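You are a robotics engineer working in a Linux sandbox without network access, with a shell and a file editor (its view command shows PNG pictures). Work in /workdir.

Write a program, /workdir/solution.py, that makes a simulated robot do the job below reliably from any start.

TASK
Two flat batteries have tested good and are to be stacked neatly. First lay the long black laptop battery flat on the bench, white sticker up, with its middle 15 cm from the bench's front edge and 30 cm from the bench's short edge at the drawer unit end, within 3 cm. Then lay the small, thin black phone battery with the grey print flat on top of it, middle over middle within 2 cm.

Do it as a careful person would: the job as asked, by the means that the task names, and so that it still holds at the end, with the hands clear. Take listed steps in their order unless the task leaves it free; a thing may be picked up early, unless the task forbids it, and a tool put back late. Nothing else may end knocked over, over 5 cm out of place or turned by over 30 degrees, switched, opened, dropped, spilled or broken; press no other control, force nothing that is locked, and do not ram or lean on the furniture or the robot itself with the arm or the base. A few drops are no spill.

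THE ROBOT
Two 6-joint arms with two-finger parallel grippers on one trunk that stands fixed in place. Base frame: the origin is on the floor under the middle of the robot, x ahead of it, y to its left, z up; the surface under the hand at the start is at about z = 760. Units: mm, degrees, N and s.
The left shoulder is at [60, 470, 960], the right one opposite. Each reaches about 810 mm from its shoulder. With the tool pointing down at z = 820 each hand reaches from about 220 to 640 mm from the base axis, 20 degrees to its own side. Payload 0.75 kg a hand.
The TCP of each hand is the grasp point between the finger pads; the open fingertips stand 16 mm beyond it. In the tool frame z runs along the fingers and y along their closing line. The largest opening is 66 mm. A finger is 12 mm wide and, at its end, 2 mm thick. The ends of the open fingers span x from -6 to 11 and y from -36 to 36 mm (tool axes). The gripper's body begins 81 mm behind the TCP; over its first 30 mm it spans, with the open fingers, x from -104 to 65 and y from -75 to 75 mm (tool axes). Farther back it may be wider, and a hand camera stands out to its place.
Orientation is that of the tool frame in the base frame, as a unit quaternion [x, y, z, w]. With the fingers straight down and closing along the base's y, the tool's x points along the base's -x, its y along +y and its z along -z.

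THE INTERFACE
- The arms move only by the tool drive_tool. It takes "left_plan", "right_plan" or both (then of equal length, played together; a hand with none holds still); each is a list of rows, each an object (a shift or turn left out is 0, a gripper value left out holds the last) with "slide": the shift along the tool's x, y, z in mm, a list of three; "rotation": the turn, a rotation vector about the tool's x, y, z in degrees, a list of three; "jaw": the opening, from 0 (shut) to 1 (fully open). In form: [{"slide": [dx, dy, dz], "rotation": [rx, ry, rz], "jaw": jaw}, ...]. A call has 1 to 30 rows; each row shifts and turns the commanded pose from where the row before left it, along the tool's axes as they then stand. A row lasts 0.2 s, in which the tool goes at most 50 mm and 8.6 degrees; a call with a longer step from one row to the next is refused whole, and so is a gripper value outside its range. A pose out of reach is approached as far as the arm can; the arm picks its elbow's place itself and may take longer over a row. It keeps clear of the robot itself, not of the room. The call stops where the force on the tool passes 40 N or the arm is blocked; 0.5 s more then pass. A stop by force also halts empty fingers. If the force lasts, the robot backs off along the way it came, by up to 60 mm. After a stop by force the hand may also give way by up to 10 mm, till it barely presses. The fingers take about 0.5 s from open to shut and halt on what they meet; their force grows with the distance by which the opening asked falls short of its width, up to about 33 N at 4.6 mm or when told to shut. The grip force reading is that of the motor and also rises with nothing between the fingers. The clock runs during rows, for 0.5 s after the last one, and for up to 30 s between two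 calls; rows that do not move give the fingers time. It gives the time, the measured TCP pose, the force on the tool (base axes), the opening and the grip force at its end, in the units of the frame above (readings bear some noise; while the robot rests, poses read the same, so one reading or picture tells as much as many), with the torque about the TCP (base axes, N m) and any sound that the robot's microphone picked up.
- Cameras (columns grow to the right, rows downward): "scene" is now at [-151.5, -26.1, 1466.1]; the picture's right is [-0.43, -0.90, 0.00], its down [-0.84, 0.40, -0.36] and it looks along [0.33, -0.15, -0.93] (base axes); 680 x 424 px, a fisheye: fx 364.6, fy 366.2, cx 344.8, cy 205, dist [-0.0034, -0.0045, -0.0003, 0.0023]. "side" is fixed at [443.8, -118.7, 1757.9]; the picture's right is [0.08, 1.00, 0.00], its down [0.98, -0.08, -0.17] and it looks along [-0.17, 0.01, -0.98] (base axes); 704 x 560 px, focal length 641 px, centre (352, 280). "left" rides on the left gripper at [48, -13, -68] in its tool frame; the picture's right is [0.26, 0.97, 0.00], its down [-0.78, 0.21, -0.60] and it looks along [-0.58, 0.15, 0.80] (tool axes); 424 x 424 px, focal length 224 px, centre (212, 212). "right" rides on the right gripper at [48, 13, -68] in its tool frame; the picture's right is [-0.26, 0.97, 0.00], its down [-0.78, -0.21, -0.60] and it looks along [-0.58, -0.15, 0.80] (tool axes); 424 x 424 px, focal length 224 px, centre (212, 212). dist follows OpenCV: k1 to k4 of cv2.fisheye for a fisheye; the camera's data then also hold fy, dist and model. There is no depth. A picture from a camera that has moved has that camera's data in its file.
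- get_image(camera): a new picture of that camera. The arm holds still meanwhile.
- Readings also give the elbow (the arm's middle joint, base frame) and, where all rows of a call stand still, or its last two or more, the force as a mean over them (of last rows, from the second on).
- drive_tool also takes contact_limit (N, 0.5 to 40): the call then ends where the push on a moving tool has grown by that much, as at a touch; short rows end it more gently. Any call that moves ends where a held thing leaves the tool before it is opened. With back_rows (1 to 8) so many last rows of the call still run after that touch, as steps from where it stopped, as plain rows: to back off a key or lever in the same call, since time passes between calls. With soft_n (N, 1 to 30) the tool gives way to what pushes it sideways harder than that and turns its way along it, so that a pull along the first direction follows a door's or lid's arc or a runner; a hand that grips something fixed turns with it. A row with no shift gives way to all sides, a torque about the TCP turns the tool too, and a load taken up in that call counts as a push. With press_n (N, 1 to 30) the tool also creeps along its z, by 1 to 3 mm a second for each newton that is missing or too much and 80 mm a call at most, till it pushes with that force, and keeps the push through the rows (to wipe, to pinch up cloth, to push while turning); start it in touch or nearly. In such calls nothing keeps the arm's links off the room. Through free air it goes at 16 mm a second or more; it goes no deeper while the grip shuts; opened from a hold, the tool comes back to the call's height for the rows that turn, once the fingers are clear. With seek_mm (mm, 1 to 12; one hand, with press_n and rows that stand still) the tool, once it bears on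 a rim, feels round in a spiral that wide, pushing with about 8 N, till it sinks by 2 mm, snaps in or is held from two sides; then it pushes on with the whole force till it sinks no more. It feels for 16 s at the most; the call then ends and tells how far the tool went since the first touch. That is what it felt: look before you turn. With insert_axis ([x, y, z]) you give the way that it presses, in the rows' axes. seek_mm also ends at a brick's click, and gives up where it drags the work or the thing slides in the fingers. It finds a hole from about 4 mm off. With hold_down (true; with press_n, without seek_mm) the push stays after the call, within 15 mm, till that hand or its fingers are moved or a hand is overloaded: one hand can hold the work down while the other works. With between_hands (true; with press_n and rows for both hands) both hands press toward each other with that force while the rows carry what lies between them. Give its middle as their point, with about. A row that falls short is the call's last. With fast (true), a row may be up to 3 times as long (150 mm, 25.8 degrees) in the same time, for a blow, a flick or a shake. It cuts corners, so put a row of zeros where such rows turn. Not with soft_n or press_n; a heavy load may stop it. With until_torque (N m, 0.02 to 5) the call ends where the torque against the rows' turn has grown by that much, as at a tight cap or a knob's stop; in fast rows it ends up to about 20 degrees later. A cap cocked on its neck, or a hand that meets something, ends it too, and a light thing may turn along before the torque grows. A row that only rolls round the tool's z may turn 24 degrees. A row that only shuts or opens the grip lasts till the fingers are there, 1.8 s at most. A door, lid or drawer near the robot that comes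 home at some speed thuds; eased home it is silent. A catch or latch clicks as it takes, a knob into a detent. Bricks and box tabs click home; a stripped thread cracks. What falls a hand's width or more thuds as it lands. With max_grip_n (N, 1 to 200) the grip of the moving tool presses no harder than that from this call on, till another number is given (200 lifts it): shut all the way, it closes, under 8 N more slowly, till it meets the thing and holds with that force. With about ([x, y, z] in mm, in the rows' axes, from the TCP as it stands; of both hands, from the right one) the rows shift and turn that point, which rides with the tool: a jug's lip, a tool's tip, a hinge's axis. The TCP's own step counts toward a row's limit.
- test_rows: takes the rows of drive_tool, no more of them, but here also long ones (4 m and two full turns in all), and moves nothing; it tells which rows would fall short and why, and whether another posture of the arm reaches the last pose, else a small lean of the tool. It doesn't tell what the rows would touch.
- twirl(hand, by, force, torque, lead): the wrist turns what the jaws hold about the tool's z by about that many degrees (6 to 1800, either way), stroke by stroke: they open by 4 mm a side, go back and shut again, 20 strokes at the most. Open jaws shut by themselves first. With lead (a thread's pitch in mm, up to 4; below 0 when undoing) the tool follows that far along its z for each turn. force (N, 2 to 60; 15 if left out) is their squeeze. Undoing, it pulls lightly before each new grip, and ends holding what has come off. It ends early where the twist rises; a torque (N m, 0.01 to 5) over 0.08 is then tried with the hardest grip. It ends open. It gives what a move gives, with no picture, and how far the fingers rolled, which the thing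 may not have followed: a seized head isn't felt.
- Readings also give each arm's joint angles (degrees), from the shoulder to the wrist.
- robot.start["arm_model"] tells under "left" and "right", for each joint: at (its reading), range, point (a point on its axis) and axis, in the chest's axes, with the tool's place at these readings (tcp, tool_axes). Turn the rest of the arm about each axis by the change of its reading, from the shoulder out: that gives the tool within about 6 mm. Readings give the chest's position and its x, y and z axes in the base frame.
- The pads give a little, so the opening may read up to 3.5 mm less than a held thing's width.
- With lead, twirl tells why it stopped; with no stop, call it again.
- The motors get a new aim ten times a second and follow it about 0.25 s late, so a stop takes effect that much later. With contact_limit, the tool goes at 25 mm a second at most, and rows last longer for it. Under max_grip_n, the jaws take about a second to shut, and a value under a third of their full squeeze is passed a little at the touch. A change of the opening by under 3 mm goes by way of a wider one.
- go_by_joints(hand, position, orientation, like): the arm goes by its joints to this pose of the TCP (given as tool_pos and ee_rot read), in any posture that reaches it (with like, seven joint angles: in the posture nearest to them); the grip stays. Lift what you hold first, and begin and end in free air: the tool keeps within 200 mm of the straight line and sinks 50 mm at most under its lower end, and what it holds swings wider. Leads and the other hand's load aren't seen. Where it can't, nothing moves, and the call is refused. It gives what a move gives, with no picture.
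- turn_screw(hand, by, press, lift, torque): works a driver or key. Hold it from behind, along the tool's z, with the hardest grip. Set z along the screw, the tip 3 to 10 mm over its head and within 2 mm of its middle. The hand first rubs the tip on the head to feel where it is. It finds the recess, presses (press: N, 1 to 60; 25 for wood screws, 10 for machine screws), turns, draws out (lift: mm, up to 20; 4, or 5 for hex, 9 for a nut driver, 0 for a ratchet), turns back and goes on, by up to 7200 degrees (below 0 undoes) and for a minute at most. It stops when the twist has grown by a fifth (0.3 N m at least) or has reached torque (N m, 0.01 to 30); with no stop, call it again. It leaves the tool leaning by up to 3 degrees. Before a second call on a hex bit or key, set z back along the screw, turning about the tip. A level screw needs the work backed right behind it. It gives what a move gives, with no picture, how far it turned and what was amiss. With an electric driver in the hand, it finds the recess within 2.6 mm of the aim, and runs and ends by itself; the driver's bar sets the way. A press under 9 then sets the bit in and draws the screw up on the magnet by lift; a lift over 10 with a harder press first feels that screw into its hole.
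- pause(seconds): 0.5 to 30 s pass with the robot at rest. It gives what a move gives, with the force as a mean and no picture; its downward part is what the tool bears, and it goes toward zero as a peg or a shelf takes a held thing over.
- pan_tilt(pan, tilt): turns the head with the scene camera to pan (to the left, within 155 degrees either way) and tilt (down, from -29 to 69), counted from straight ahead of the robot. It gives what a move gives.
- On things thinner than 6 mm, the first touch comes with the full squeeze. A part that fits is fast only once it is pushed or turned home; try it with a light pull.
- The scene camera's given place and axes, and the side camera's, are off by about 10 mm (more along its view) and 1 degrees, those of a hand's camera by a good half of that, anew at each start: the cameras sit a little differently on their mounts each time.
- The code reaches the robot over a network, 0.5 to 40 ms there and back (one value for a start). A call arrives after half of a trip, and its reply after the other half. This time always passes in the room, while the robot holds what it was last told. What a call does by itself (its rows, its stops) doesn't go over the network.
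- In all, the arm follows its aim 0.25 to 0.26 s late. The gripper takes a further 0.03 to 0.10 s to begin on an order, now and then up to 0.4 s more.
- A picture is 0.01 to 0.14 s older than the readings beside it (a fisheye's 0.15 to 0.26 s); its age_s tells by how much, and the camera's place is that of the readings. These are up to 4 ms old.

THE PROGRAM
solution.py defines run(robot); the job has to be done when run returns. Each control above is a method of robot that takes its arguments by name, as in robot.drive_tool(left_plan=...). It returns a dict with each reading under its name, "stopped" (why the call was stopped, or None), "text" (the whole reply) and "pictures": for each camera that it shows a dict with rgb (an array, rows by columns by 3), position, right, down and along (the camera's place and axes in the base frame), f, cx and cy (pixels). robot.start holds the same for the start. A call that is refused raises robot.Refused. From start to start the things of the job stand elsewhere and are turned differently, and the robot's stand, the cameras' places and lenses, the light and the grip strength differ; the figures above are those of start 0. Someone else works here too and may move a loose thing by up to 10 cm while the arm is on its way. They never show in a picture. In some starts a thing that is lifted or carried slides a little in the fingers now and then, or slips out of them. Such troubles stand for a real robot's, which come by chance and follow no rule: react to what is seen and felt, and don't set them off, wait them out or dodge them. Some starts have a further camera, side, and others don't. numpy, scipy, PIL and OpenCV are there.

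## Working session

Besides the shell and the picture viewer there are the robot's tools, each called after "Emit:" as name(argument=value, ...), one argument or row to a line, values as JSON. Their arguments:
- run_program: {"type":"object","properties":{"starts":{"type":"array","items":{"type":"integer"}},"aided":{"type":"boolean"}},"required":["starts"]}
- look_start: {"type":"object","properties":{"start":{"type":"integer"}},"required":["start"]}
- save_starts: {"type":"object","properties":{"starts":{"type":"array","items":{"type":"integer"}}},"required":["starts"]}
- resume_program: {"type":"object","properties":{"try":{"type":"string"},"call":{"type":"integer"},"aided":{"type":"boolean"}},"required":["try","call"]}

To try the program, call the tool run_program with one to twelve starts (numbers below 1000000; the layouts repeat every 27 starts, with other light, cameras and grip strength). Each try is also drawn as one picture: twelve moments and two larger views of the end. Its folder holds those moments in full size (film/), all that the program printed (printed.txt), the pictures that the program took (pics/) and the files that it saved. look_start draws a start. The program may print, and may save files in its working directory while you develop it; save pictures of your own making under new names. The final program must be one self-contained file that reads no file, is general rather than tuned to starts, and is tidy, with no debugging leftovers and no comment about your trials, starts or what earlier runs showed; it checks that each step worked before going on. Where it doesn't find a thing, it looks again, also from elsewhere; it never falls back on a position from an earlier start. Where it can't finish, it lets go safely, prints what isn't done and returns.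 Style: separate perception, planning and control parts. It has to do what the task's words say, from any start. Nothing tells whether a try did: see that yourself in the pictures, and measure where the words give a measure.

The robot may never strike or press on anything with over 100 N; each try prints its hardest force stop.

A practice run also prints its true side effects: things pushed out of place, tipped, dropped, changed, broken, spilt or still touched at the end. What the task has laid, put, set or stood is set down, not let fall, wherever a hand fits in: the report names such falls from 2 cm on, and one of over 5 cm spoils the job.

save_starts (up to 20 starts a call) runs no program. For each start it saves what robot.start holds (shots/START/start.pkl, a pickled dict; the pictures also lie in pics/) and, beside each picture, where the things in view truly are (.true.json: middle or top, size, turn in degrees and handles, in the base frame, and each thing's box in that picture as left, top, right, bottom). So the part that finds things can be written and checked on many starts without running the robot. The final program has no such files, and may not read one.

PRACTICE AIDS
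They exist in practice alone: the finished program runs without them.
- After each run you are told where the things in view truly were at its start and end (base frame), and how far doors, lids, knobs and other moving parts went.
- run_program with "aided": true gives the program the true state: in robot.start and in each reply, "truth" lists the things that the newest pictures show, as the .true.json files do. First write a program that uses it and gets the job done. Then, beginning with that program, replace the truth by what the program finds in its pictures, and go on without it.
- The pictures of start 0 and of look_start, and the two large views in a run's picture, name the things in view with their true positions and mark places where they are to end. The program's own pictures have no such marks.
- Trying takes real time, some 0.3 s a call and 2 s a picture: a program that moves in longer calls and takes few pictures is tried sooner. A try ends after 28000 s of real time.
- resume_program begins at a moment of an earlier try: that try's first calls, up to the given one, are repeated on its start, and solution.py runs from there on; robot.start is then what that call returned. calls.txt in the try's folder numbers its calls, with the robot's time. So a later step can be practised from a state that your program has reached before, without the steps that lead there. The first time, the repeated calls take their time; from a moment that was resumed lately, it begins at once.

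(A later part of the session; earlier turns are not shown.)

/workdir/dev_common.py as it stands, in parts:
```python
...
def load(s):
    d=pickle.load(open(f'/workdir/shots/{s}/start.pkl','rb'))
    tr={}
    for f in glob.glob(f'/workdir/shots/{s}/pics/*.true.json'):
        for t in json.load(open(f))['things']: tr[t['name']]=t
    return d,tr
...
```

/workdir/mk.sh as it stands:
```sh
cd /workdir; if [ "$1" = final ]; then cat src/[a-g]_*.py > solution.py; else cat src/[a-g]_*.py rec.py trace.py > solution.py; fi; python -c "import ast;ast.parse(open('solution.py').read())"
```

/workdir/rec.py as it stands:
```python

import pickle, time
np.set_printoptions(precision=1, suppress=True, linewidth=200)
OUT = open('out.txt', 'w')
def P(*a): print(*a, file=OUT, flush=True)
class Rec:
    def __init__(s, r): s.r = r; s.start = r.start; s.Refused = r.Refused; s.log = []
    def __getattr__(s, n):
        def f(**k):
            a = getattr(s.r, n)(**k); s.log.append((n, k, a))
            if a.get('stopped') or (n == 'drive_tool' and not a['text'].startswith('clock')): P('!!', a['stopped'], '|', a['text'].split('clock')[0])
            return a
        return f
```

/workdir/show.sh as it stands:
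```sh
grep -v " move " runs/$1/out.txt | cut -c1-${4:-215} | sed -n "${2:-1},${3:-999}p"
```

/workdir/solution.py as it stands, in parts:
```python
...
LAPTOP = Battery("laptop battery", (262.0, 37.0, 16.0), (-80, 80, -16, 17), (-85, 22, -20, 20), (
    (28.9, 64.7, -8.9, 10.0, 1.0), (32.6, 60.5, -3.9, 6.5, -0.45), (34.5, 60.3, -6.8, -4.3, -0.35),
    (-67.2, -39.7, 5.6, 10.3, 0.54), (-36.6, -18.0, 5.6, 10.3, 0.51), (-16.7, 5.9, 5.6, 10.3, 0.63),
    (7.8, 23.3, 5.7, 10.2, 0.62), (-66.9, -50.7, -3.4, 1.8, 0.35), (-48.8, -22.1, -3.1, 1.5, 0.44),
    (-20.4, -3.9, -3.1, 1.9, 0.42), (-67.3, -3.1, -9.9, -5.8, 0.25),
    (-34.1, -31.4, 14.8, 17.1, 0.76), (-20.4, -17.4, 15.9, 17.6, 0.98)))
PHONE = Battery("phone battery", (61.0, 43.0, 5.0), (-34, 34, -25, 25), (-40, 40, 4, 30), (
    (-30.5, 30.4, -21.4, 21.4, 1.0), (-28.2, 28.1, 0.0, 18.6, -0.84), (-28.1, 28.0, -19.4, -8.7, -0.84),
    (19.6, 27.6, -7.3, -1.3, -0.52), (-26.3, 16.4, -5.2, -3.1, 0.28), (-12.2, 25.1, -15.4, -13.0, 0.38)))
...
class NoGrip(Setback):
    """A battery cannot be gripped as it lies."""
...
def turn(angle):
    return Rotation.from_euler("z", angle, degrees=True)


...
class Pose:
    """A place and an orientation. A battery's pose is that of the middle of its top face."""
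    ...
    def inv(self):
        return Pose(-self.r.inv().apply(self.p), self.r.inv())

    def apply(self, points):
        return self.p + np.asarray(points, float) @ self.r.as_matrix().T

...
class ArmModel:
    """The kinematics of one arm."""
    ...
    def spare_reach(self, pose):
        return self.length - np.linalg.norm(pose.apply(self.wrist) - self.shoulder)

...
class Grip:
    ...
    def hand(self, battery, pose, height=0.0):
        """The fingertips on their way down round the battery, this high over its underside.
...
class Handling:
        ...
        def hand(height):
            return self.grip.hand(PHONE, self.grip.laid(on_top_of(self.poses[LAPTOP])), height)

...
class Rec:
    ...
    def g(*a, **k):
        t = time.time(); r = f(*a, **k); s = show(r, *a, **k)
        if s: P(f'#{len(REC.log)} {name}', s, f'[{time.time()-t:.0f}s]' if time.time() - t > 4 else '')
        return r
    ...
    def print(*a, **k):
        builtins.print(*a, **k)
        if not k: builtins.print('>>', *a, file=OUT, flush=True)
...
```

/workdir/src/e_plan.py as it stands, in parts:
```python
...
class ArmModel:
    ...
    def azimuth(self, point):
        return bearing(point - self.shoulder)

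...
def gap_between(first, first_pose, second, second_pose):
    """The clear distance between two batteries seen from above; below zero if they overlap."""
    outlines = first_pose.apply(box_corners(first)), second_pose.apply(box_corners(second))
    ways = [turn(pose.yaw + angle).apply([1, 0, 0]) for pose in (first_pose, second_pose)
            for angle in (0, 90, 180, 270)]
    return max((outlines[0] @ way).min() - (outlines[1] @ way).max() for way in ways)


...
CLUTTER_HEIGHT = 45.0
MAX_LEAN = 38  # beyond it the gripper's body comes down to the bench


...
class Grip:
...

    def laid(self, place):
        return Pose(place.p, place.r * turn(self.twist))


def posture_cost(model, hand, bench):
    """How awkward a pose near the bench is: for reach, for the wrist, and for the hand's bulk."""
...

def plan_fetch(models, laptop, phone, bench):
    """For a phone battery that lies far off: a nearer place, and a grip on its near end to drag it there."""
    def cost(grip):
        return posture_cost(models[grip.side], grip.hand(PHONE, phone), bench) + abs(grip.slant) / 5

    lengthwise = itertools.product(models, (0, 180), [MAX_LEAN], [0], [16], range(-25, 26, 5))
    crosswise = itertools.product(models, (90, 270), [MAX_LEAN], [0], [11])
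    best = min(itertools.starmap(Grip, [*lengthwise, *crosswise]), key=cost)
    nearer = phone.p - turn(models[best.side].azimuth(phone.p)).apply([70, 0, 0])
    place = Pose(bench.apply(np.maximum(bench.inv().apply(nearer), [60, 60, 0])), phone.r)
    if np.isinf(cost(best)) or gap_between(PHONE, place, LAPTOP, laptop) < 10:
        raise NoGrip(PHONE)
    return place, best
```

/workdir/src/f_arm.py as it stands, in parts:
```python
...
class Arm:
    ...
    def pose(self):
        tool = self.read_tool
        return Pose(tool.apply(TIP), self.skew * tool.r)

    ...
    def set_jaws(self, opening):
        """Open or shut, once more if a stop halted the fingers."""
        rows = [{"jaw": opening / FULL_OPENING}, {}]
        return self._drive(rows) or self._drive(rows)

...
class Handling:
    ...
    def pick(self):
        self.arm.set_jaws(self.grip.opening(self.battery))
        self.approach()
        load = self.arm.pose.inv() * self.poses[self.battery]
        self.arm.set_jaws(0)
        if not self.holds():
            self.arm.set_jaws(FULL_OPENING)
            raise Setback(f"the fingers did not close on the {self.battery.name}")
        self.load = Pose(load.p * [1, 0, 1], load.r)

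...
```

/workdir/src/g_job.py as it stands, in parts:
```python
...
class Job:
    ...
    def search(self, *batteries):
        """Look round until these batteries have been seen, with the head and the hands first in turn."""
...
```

```bash
cd /workdir; cat src/a_base.py
```

```text
"""Lay the laptop battery at its place on the bench, then stack the phone battery on it.

The program has four parts: perception (pictures to poses), planning (viewpoints, grips and
places), control (closed-loop arm moves) and the job, which looks, acts and looks again.
The drawer unit is taken to be at the bench's right end, as seen from its front.
Lengths are in mm and angles in degrees, in the robot's base frame unless said otherwise.
"""
import contextlib
import copy
import itertools
from dataclasses import dataclass

import cv2
import numpy as np
from scipy.optimize import least_squares
from scipy.spatial.transform import Rotation

LAPTOP_PLACE = (150.0, 300.0)  # from the bench's front edge and from its short edge
BENCH_Z = 760.0
UP = np.array([0.0, 0.0, 1.0])
FULL_OPENING = 66.0
TIP = np.array([3.5, 0.0, 16.0])  # middle between the fingertips' ends, in the tool frame
TIP_HALF_WIDTH = 4.8


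@dataclass(frozen=True)
class Battery:
    """A battery's size and the print on its top face, in its own axes (x along its length)."""
    name: str
    size: tuple
    window: tuple  # x from, x to, y from, y to: the part of the face that is matched
    detail: tuple  # the same for the part without the boldest mark, which other things may mimic
    marks: tuple   # the same for each printed patch, and how much lighter it is


LAPTOP = Battery("laptop battery", (262.0, 37.0, 16.0), (-80, 80, -16, 17), (-85, 22, -20, 20), (
    (28.9, 64.7, -8.9, 10.0, 1.0), (32.6, 60.5, -3.9, 6.5, -0.45), (34.5, 60.3, -6.8, -4.3, -0.35),
    (-67.2, -39.7, 5.6, 10.3, 0.54), (-36.6, -18.0, 5.6, 10.3, 0.51), (-16.7, 5.9, 5.6, 10.3, 0.63),
    (7.8, 23.3, 5.7, 10.2, 0.62), (-66.9, -50.7, -3.4, 1.8, 0.35), (-48.8, -22.1, -3.1, 1.5, 0.44),
    (-20.4, -3.9, -3.1, 1.9, 0.42), (-67.3, -3.1, -9.9, -5.8, 0.25),
    (-34.1, -31.4, 14.8, 17.1, 0.76), (-20.4, -17.4, 15.9, 17.6, 0.98)))
PHONE = Battery("phone battery", (61.0, 43.0, 5.0), (-34, 34, -25, 25), (-40, 40, 4, 30), (
    (-30.5, 30.4, -21.4, 21.4, 1.0), (-28.2, 28.1, 0.0, 18.6, -0.84), (-28.1, 28.0, -19.4, -8.7, -0.84),
    (19.6, 27.6, -7.3, -1.3, -0.52), (-26.3, 16.4, -5.2, -3.1, 0.28), (-12.2, 25.1, -15.4, -13.0, 0.38)))


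class Setback(Exception):
    """A step did not work; the message says which."""


class NoGrip(Setback):
    """A battery cannot be gripped as it lies."""

    def __init__(self, battery):
        super().__init__(f"no hand can grip the {battery.name} as it lies and take it to its place")
        self.battery = battery


# ======================================== Geometry ========================================

def wrap(angle, around=0.0):
    return (angle - around + 180) % 360 - 180 + around


def turn(angle):
    return Rotation.from_euler("z", angle, degrees=True)


def bearing(vector):
    return np.degrees(np.arctan2(vector[1], vector[0]))


def flat_distance(a, b):
    return np.hypot(*(a - b)[:2])


@dataclass(frozen=True)
class Pose:
    """A place and an orientation. A battery's pose is that of the middle of its top face."""
    p: np.ndarray
    r: Rotation

    def __mul__(self, other):
        return Pose(self.apply(other.p), self.r * other.r)

    def inv(self):
        return Pose(-self.r.inv().apply(self.p), self.r.inv())

    def apply(self, points):
        return self.p + np.asarray(points, float) @ self.r.as_matrix().T

    def shifted(self, shift):
        return Pose(self.p + shift, self.r)

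    def at_height(self, z):
        return Pose(np.array([*self.p[:2], z]), self.r)

    def levelled(self):
        return Pose(self.p, turn(self.yaw))

    @property
    def yaw(self):
        return bearing(self.r.apply([1, 0, 0]))

    @property
    def tilt(self):
        return np.degrees(np.arccos(np.clip(self.r.apply(UP)[2], -1, 1)))


FINGERS_DOWN = Rotation.from_matrix(np.diag([-1.0, 1.0, -1.0]))


def attitude(heading, lean=0.0, roll=0.0):
    """A hand whose camera looks along heading, with the fingers tipped that way by lean."""
    return Rotation.from_euler("ZXY", [heading, roll, -lean], degrees=True) * FINGERS_DOWN


def attitude_angles(rotation):
    heading, roll, back = (rotation * FINGERS_DOWN.inv()).as_euler("ZXY", degrees=True)
    return np.array([heading, -back, roll])


def box_corners(battery, margin=0.0):
    length, width, height = battery.size
    return np.array([[x * (length / 2 + margin), y * (width / 2 + margin), -z * height]
                     for z in (0, 1) for x, y in ((1, 1), (-1, 1), (-1, -1), (1, -1))])


def above_face(battery, pose, points, margin=0.0):
    """Whether points lie within the battery's outline, seen from above."""
    return (abs(pose.inv().apply(points)[..., :2]) < np.array(battery.size[:2]) / 2 + margin).all(-1)
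```

```bash
cd /workdir; sh mk.sh final; cat > t50.py <<'E'
import pickle,numpy as np
import solution as S
from solution import *
st=pickle.load(open('shots/4/start.pkl','rb'))
models={s:ArmModel(st,s) for s in('left','right')}
rng=np.random.default_rng(0)
P0=[(629,99),(614,123),(632,132),(638,113),(618,139),(631,165),(609,124),(637,114),(612,143),(630,110),(626,113),(632,126),(630,101),(608,116)]
res=[]
for i in range(600):
    p=np.array(P0[i%14],float); a=rng.uniform(0,360); d=rng.uniform(40,100)
    ph=Pose(np.r_[p,765]+turn(a).apply([d,0,0]),turn(rng.uniform(0,360)))
    def best(grips): return max(models[g.side].spare_reach(g.hand(PHONE,ph)) for g in grips)
    o=best([Grip('left',h,38,0,0) for h in (0,90,180,270)])
    row=[o]
    for lean,b1,b2 in((38,16,11),(41,16,11),(41,20,14)):
        row.append(best([Grip('left',h,lean,0,b1,s) for h in (0,180) for s in range(-25,26,5)]+[Grip('left',h,lean,0,b2) for h in(90,270)]))
    res.append(row)
res=np.array(res)
for t in (10,5,0): print(t,(res>=t).mean(0))
E
python t50.py; grep -l "has been moved\|not where it had" runs/*/printed.txt | wc -l; ls runs | wc -l
```

```text
10 [0.74       0.87666667 0.925      0.93666667]
5 [0.76833333 0.91833333 0.94333333 0.95      ]
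0 [0.79166667 0.93166667 0.95666667 0.96166667]
41
120
```

```bash
cd /workdir; python - <<'E'
import re,glob,numpy as np
L=[]
for f in sorted(glob.glob('runs/*/out.txt')):
    for l in open(f):
        m=re.search(r'observe (\w+).*tip-top \[([^\]]*)\] hand \[([^\]]*)\]',l)
        if m:
            t=list(map(float,m[2].split()));h=list(map(float,m[3].split()))
            if t[2]<8: L.append((h[1],f,m[1],t[2]))
        
L.sort(reverse=True)
for x in L[:14]: print(x)
print(len(L))
E
grep -h choose_grip runs/*/out.txt | grep -o "lean=[0-9]*\|spare -\?[0-9]* -\?[0-9]*" | paste - - | sort | uniq -c | sort -k2,2r | head -40
```

```text
(38.4, 'runs/024_start3017/out.txt', 'phone', -0.8)
(38.3, 'runs/021_start1024/out.txt', 'phone', -0.7)
(38.1, 'runs/024_start3017/out.txt', 'phone', -0.7)
(38.1, 'runs/016_start20/out.txt', 'phone', -0.4)
(36.8, 'runs/010_start7/out.txt', 'phone', -0.6)
(36.5, 'runs/016_start22/out.txt', 'phone', -0.6)
(36.3, 'runs/014_start26/out.txt', 'phone', -1.0)
(36.3, 'runs/014_start19/out.txt', 'phone', -0.3)
(36.2, 'runs/013_start4/out.txt', 'phone', -0.3)
(35.7, 'runs/014_start19/out.txt', 'phone', 7.7)
(34.6, 'runs/011_start17/out.txt', 'phone', -0.9)
(34.5, 'runs/014_start25/out.txt', 'phone', -0.9)
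(34.4, 'runs/014_start16/out.txt', 'phone', -0.7)
(34.4, 'runs/010_start7/out.txt', 'phone', -0.9)
111
      1 lean=38	spare 31 39
      1 lean=38	spare 43 36
      1 lean=38	spare 65 41
      1 lean=36	spare 39 38
      1 lean=36	spare 44 41
      1 lean=36	spare 47 42
      1 lean=36	spare 48 40
      1 lean=36	spare 64 39
      1 lean=36	spare 89 43
      1 lean=34	spare 24 33
      1 lean=34	spare 25 37
      1 lean=34	spare 33 39
      1 lean=34	spare 37 39
      1 lean=34	spare 38 35
      1 lean=34	spare 41 97
      1 lean=34	spare 46 30
      1 lean=34	spare 47 38
      1 lean=34	spare 58 40
      1 lean=34	spare 72 28
      1 lean=34	spare 73 27
      1 lean=34	spare 73 31
      1 lean=32	spare 42 33
      1 lean=32	spare 43 32
      1 lean=32	spare 44 33
      1 lean=32	spare 53 35
      1 lean=32	spare 53 36
      1 lean=32	spare 54 30
      1 lean=32	spare 54 33
      1 lean=30	spare 43 149
      1 lean=26	spare 105 45
      1 lean=26	spare 146 45
      1 lean=24	spare 44 206
      1 lean=22	spare 49 206
      1 lean=20	spare 100 50
      1 lean=20	spare 46 201
      1 lean=20	spare 80 50
      1 lean=20	spare 80 51
      1 lean=20	spare 83 50
      1 lean=20	spare 83 51
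      2 lean=20	spare 82 50
```

```bash
cd /workdir; python - <<'E'
import re
p='src/e_plan.py'; s=open(p).read()
s=s.replace('''MAX_LEAN = 38  # beyond it the gripper's body comes down to the bench
''','''MAX_LEAN, FETCH_LEAN = 38, 41  # beyond them the gripper's body nears and meets the bench
''')
old=s[s.index('def plan_fetch'):]
new='''def plan_fetch(models, laptop, phone, bench):
    """For a phone battery that lies far off: a nearer place, and a grip on its near end to drag it there."""
    def cost(grip):
        return (posture_cost(models[grip.side], grip.hand(PHONE, phone), bench)
                + abs(grip.slant) / 5 + 3 * (grip.lean - MAX_LEAN))

    leans = MAX_LEAN, FETCH_LEAN
    lengthwise = itertools.product(models, (0, 180), leans, [0], [16], range(-25, 26, 5))
    crosswise = itertools.product(models, (90, 270), leans, [0], [11])
    best = min(itertools.starmap(Grip, [*lengthwise, *crosswise]), key=cost)
    nearer = phone.p - turn(models[best.side].azimuth(phone.p)).apply([70, 0, 0])
    place = Pose(bench.apply(np.maximum(bench.inv().apply(nearer), [60, 60, 0])), best.squared(phone).r)
    if np.isinf(cost(best)) or gap_between(PHONE, place, LAPTOP, laptop) < 10:
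        raise NoGrip(PHONE)
    return place, best


'''
s=s.replace(old,new)
s=s.replace('''    def laid(self, place):
''','''    def squared(self, pose):
        """The battery's pose once the shutting fingers have turned it square with the hand."""
        return Pose(pose.p, pose.r * turn(self.slant))

    def laid(self, place):
''')
open(p,'w').write(s)
p='src/f_arm.py'; s=open(p).read()
s=s.replace("load = self.arm.pose.inv() * self.poses[self.battery]\n        self.arm.set_jaws(0)","load = self.arm.pose.inv() * self.grip.squared(self.poses[self.battery])\n        self.arm.set_jaws(0)")
open(p,'w').write(s)
E
diff src_v3/f_arm.py src/f_arm.py; sh mk.sh; cat resume.py >> solution.py
```

```text
70a71,75
>     def reaches(self, goal):
>         """Whether the fingertips get to goal with the gripper's body staying above them."""
>         read = self._as_read(goal)
>         return self.model.spare_reach(read) > 5 and (self.skew * read.r).apply(HAND_BULK)[:, 2].min() > 0
> 
190c195
<         play = (self.grip.opening(self.battery) - self.grip.width(self.battery)) / 2
---
>         play = (self.grip.opening(self.battery) - self.grip.span(self.battery)) / 2
205a211,212
>             if not arm.reaches(goal):
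>                 raise NoGrip(battery)
226c233
<         return abs(self.arm.opening - self.grip.width(self.battery)) < 5
---
>         return self.grip.width(self.battery) - 5 < self.arm.opening < self.grip.span(self.battery) + 5
241c248
<         load = self.arm.pose.inv() * self.poses[self.battery]
---
>         load = self.arm.pose.inv() * self.grip.squared(self.poses[self.battery])
```

Emit:
resume_program(
  try="023_start3017",
  call=95,
  aided=true,
)

```text
start 3017: the program ran to its end; ended at 386 s after 120 calls; force stops 0; side effects: none; picture: runs/025_start3017/film.png
truly, at the start (base frame, mm): laptop battery middle [552.0, -196.0, 768.0], turned -135.0 degrees; bench end top [537.0, -99.0, 760.0], turned -135.0 degrees; phone battery middle [612.0, 143.0, 762.0], turned -178.0 degrees; print key middle [514.0, -429.0, 831.0], slid to -0.0 (shut 0.0, open 2.0); second network plug middle [677.0, 16.0, 765.0], turned -135.0 degrees; label printer middle [561.0, -436.0, 802.0], turned -135.0 degrees; first network plug middle [705.0, 45.0, 765.0], turned -135.0 degrees; red test probe middle [675.0, -201.0, 765.0], turned -138.0 degrees; black test probe middle [690.0, -223.0, 765.0], turned -138.0 degrees; blue patch lead middle [707.0, -38.0, 763.0]; computer power button middle [667.0, -434.0, 796.0], slid to -0.0 (shut 0.0, open 2.0); black test lead middle [752.0, -203.0, 774.0]; black banana plug middle [771.0, -144.0, 795.0], turned 149.0 degrees
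truly, at the end (base frame, mm): laptop battery middle [517.0, -51.0, 768.0], turned -133.0 degrees; bench end top [537.0, -99.0, 760.0], turned -135.0 degrees; phone battery middle [520.0, -55.0, 778.0], turned 138.0 degrees; print key middle [514.0, -429.0, 831.0], slid to -0.0 (shut 0.0, open 2.0)
truly, parts that move: print key slides from 0 (shut) to 2 (open) mm: -0 at the start, -0 to -0 on the way, -0 at the end; computer power button slides from 0 (shut) to 2 (open) mm: -0 at the start, -0 to -0 on the way, -0 at the end; cable test key slides from 0 (shut) to 2 (open) mm: -0 at the start, -0 to -0 on the way, -0 at the end; meter dial turns from -60 (shut) to 60 (open) degrees: -60 at the start, -60 to -60 on the way, -60 at the end; second network plug latch slides from 0 (shut) to 1 (open) mm: -0 at the start, -0 to -0 on the way, -0 at the end; first network plug latch slides from 0 (shut) to 1 (open) mm: -0 at the start, -0 to -0 on the way, -0 at the end; mouse main button slides from 0 (shut) to 1 (open) mm: -0 at the start, -0 to -0 on the way, -0 at the end; mouse wheel turns from 0 (shut) to 360 (open) degrees: 0 at the start, 0 to 0 on the way, 0 at the end
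Done: the laptop battery lies 153 mm from the front edge and 295 mm from the short edge, with the phone battery 5 mm off its middle.
```

```bash
cd /workdir; sh show.sh 025_start3017 | cut -c1-200; grep " move " runs/025_start3017/out.txt | sed -n 1,24p | cut -c1-150
```

```text
#5 calibrate_mount [ 41.4 -16.9 -63.8] 0.96 
#10 calibrate_mount [ 48.2  10.  -67.2] 1.00 
#21 measure_scene [([ 198.2 -159.7  760. ] y-45.5 t0.0), {laptop: ([520.8 -56.5 776. ] y-133.8 t0.0), phone : ([688.4  84.4 765. ] y-178.0 t0.0)}] uv [152.5 302.5  16. ] T[522.0, -47.0, 768.0] y-133 t
#21 measure_scene uverr [-0.1 -3.7] [17s]
#21 plan_fetch Grip(side='left', heading=180, lean=41, twist=0, back=16, slant=-25) spare 18 from ([688.4  84.4 765. ] y-178.0 t0.0) to ([628.7 121.  765. ] y157.0 t0.0) 
#26 observe phone  ([687.5  97.6 763.6] y-176.5 t0.0) s0.98 tip-top [-57.4 -41.6 100.6] hand [153.4  40.6  -0.2] skew [-0.3  0.2 -0. ] T[688.0, 98.0, 762.0] y-177 t0 
#28 observe phone  ([687.3  97.  763.3] y-176.4 t0.0) s0.98 tip-top [-38.9 -19.9  65.5] hand [154.8  41.2  -0.1] skew [-0.4  0.2 -0. ] T[688.0, 98.0, 762.0] y-177 t0 
#30 observe phone  ([687.2  96.7 763.3] y-176.5 t0.0) s0.99 tip-top [-15.   -7.   36.7] hand [155.   40.8  -0.1] skew [-0.3  0.3 -0. ] T[688.0, 98.0, 762.0] y-177 t0 
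#33 observe phone  ([687.3  96.9 763.4] y-176.4 t0.0) s0.98 tip-top [-13.4  -6.3  14. ] hand [154.9  41.   -0. ] skew [-0.2  0.4  0. ] T[688.0, 98.0, 762.0] y-177 t0 
#37 lower_until_touch err [ 1.7 -1.8  1.3] [9s]
#38 observe phone  ([687.7  96.9 763.3] y-176.4 t0.0) s0.97 tip-top [-12.6  -8.1  -0.4] hand [154.6  41.7   0. ] skew [-0.3  0.5  0. ] T[688.0, 98.0, 762.0] y-177 t0 
#39 set_jaws l 0 -> 41.9 at [673.   94.8 763.1] 
#44 look_at_load load [-22.1  -1.6  17.1] [-176.7   39.7   -0.7] s0.96 at ([641.4 127.1 763.8] y153.5 t0.5) T[642.0, 129.0, 763.0] y154 t1 
#47 lower_until_touch err [-1.  -1.4  3.5] [5s]
#48 set_jaws l 66.0 -> 66.0 at [600.7 143.  765.4] 
#50 set_jaws l 66.0 -> 66.0 at [598.7 144.4 803.8] 
#60 measure_scene [([ 197.  -157.2  760. ] y-46.0 t0.0), {laptop: ([520.5 -56.8 776. ] y-133.5 t0.0), phone : ([627.5 120.2 765. ] y155.8 t0.0)}] uv [152.5 302.5  16. ] T[522.0, -47.0, 768.0] y-133 t0
#60 measure_scene uverr [-0.1 -3.7] [15s]
#60 choose_grip Grip(side='left', heading=180, lean=38, twist=270, back=0, slant=0.0) spare 67 36 place ([520.5 -56.8 781. ] y-133.5 t0.0) 
#64 observe laptop ([519.3 -50.4 774.2] y-132.2 t0.0) s0.98 tip-top [-27.3  -4.   84.2] hand [88.6 38.1 -1.5] skew [-1.5  0.6 -0. ] T[522.0, -47.0, 768.0] y-133 t0 
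#66 observe laptop ([520.  -49.7 774.6] y-132.2 t0.0) s0.98 tip-top [ 1.9 -2.2 38.8] hand [89.7 38.9 -0. ] skew [-1.6  0.1 -0. ] T[522.0, -47.0, 768.0] y-133 t0 
#67 set_jaws l 65.0 -> 66.0 at [520.  -52.6 813.5] 
#71 observe phone  ([626.9 132.1 763.1] y157.2 t0.0) s0.99 tip-top [-41.   -8.3 110.4] hand [-180.9   38.8   -0.7] skew [-0.6  0.2  0. ] T[627.0, 133.0, 762.0] y157 t0 
#73 observe phone  ([626.7 132.3 763.4] y157.1 t0.0) s0.99 tip-top [-23.9  -1.5  66.6] hand [-180.1   37.8   -0. ] skew [-0.3  0.1  0. ] T[627.0, 133.0, 762.0] y157 t0 
#75 observe phone  ([626.5 132.3 763.1] y157.0 t0.0) s0.99 tip-top [ 0.5 -1.5 37.1] hand [-180.2   37.9    0.1] skew [-0.2  0.1  0. ] T[627.0, 133.0, 762.0] y157 t0 
#78 observe phone  ([626.8 132.  763.5] y157.0 t0.0) s0.99 tip-top [-0.5  0.3 11.7] hand [-179.9   38.1   -0.1] skew [-0.3  0.3  0. ] T[627.0, 133.0, 762.0] y157 t0 
#82 lower_until_touch err [ 2.5 -0.5  1.4] [8s]
#83 observe phone  ([626.9 131.8 763.5] y156.9 t0.0) s0.99 tip-top [ 2.4  0.6 -0.7] hand [-179.7   38.3    0.1] skew [-0.1  0.5  0. ] T[627.0, 133.0, 762.0] y157 t0 
#84 set_jaws l 0 -> 42.1 at [629.3 131.  762.7] 
#97 look_at_load load [ 1.8  0.1 -2.4] [-179.8   38.8   -0.1] s0.94 at ([520.  -49.2 793.6] y138.0 t0.6) T[521.0, -49.0, 793.0] y138 t2 
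#103 lower_until_touch err [ 2.6 -1.5 -0. ] [13s]
#104 set_jaws l 65.0 -> 64.9 at [526.1 -52.  778.7] 
#107 set_jaws l 66.0 -> 64.9 at [524.6 -54.7 827.9] 
#117 measure_scene [([ 198.5 -156.4  760. ] y-46.0 t0.0), {laptop: ([516.7 -61.2 776. ] y-133.9 t0.0), phone : ([520.4 -63.7 781. ] y137.1 t0.0)}] uv [152.5 295.   16. ] T[517.0, -51.0, 768.0] y-133 t
#117 measure_scene uverr [ 0.6 -4.8] [19s]
>> Done: the laptop battery lies 153 mm from the front edge and 295 mm from the short edge, with the phone battery 5 mm off its middle.
#27 move    l at [643.8  92.9 828.8] err [ 0. -2. -3.] F [-21.1, 14.8, 3.0] w 66.0 g 0.0 [5s]
#29 move    l at [670.7  95.7 800. ] err [-0.6 -0.3  0.6] F [-26.3, 18.1, 3.1] w 66.0 g 0.1 
#31 move    l at [670.1  96.8 775.4] err [-1.2  1.1 -1.1] F [-3.5, 2.1, 4.1] w 66.0 g 0.2 
#32 move    l at [672.5  95.9 777.5] err [1.3 0.1 1. ] F [-25.1, 17.6, 5.5] w 66.0 g 0.1 
#34 move    l at [672.1  97.4 768. ] err [ 0.8  1.5 -1.5] F [6.8, -6.4, 3.8] w 66.0 g 0.1 
#35 move    l at [670.7  97.5 763. ] err [-0.6  1.6 -1.8] F [-14.1, 11.1, 7.2] w 66.0 g 0.0 
#36 move    l at [673.2  93.9 763.1] err [ 1.9 -1.9  3.1] F [3.3, -3.7, 8.0] w 66.0 g 0.1 
#37 move    l at [673.   94.1 762.9] err [ 1.7 -1.8  2.8] F [3.5, -1.8, 6.5] w 66.0 g 0.0 
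#40 move    l at [672.4  95.2 763.1] err [-0.6  0.3 -3.9] F [23.9, -16.2, -5.4] w 41.9 g 21.7 
#41 move    l at [652.6 110.3 762.8] err [-1.2  0.7 -4.5] F [22.6, -16.0, -5.0] w 41.9 g 22.5 
#42 move    l at [633.5 125.4 762.7] err [-1.6  1.3 -4.5] F [19.5, -15.6, -8.1] w 41.9 g 21.7 
#43 move    l at [616.4 139.6 762.9] err [-0.1  1.  -4.4] F [18.5, -14.4, -10.2] w 41.9 g 22.0 [5s]
#45 move    l at [603.6 145.3 766.7] err [1.3 0.9 0.4] F [16.1, -12.0, -11.3] w 41.9 g 21.7 [6s]
#46 move    l at [602.5 144.9 766.3] err [0.2 0.4 2.6] F [8.0, -5.7, 0.2] w 41.9 g 22.0 
#47 move    l at [601.3 143.1 765.8] err [-1.  -1.4  2.5] F [2.4, -3.0, 1.4] w 41.9 g 22.1 
#49 move    l at [598.7 144.3 803.6] err [-2.   1.3 -6.8] F [12.7, -8.3, -9.8] w 66.0 g 0.2 
#65 move    l at [519.9 -52.5 813.4] err [ 0.6 -2.2  1.2] F [-18.2, 23.3, 2.4] w 66.0 g 0.1 
#72 move    l at [604.1 140.2 830. ] err [ 0.3 -1.6 -1.1] F [-16.1, 9.6, 3.6] w 66.0 g 0.1 [8s]
#74 move    l at [626.4 130.8 800.2] err [-0.3 -1.5  0.9] F [-19.6, 12.7, 3.8] w 66.0 g 0.1 
#76 move    l at [625.9 133.6 775.2] err [-0.7  1.3 -0.8] F [2.7, -2.5, 6.0] w 66.0 g 0.1 
#77 move    l at [626.4 132.5 775.2] err [-0.1  0.2 -0.9] F [2.7, -2.7, 5.8] w 66.0 g 0.0 
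#79 move    l at [625.3 132.8 765.9] err [-1.5  0.8 -2.4] F [-15.2, 10.6, 6.1] w 66.0 g 0.1 
#80 move    l at [627.6 132.1 763.2] err [0.8 0.1 0.3] F [-17.5, 12.0, 7.6] w 66.0 g 0.2 
#81 move    l at [628.  132.3 762.6] err [1.2 0.3 2.4] F [-12.6, 9.0, 8.2] w 66.0 g 0.1 
```

```bash
cd /workdir; sh mk.sh final; cp solution.py final_v4.py; rm -rf src_v4; cp -r src src_v4; md5sum solution.py; wc -l solution.py; awk 'length>110{print FILENAME": "FNR": "length}' solution.py; grep -n "open(\|pickle\|truth\|import " solution.py; python -m pyflakes solution.py 2>&1 | head
```

```text
7fe0ba8ca356583190d5a7a61d81b3bf  solution.py
1435 solution.py
8:import contextlib
9:import copy
10:import itertools
11:from dataclasses import dataclass
13:import cv2
14:import numpy as np
15:from scipy.optimize import least_squares
16:from scipy.spatial.transform import Rotation
python3.13: No module named pyflakes
```

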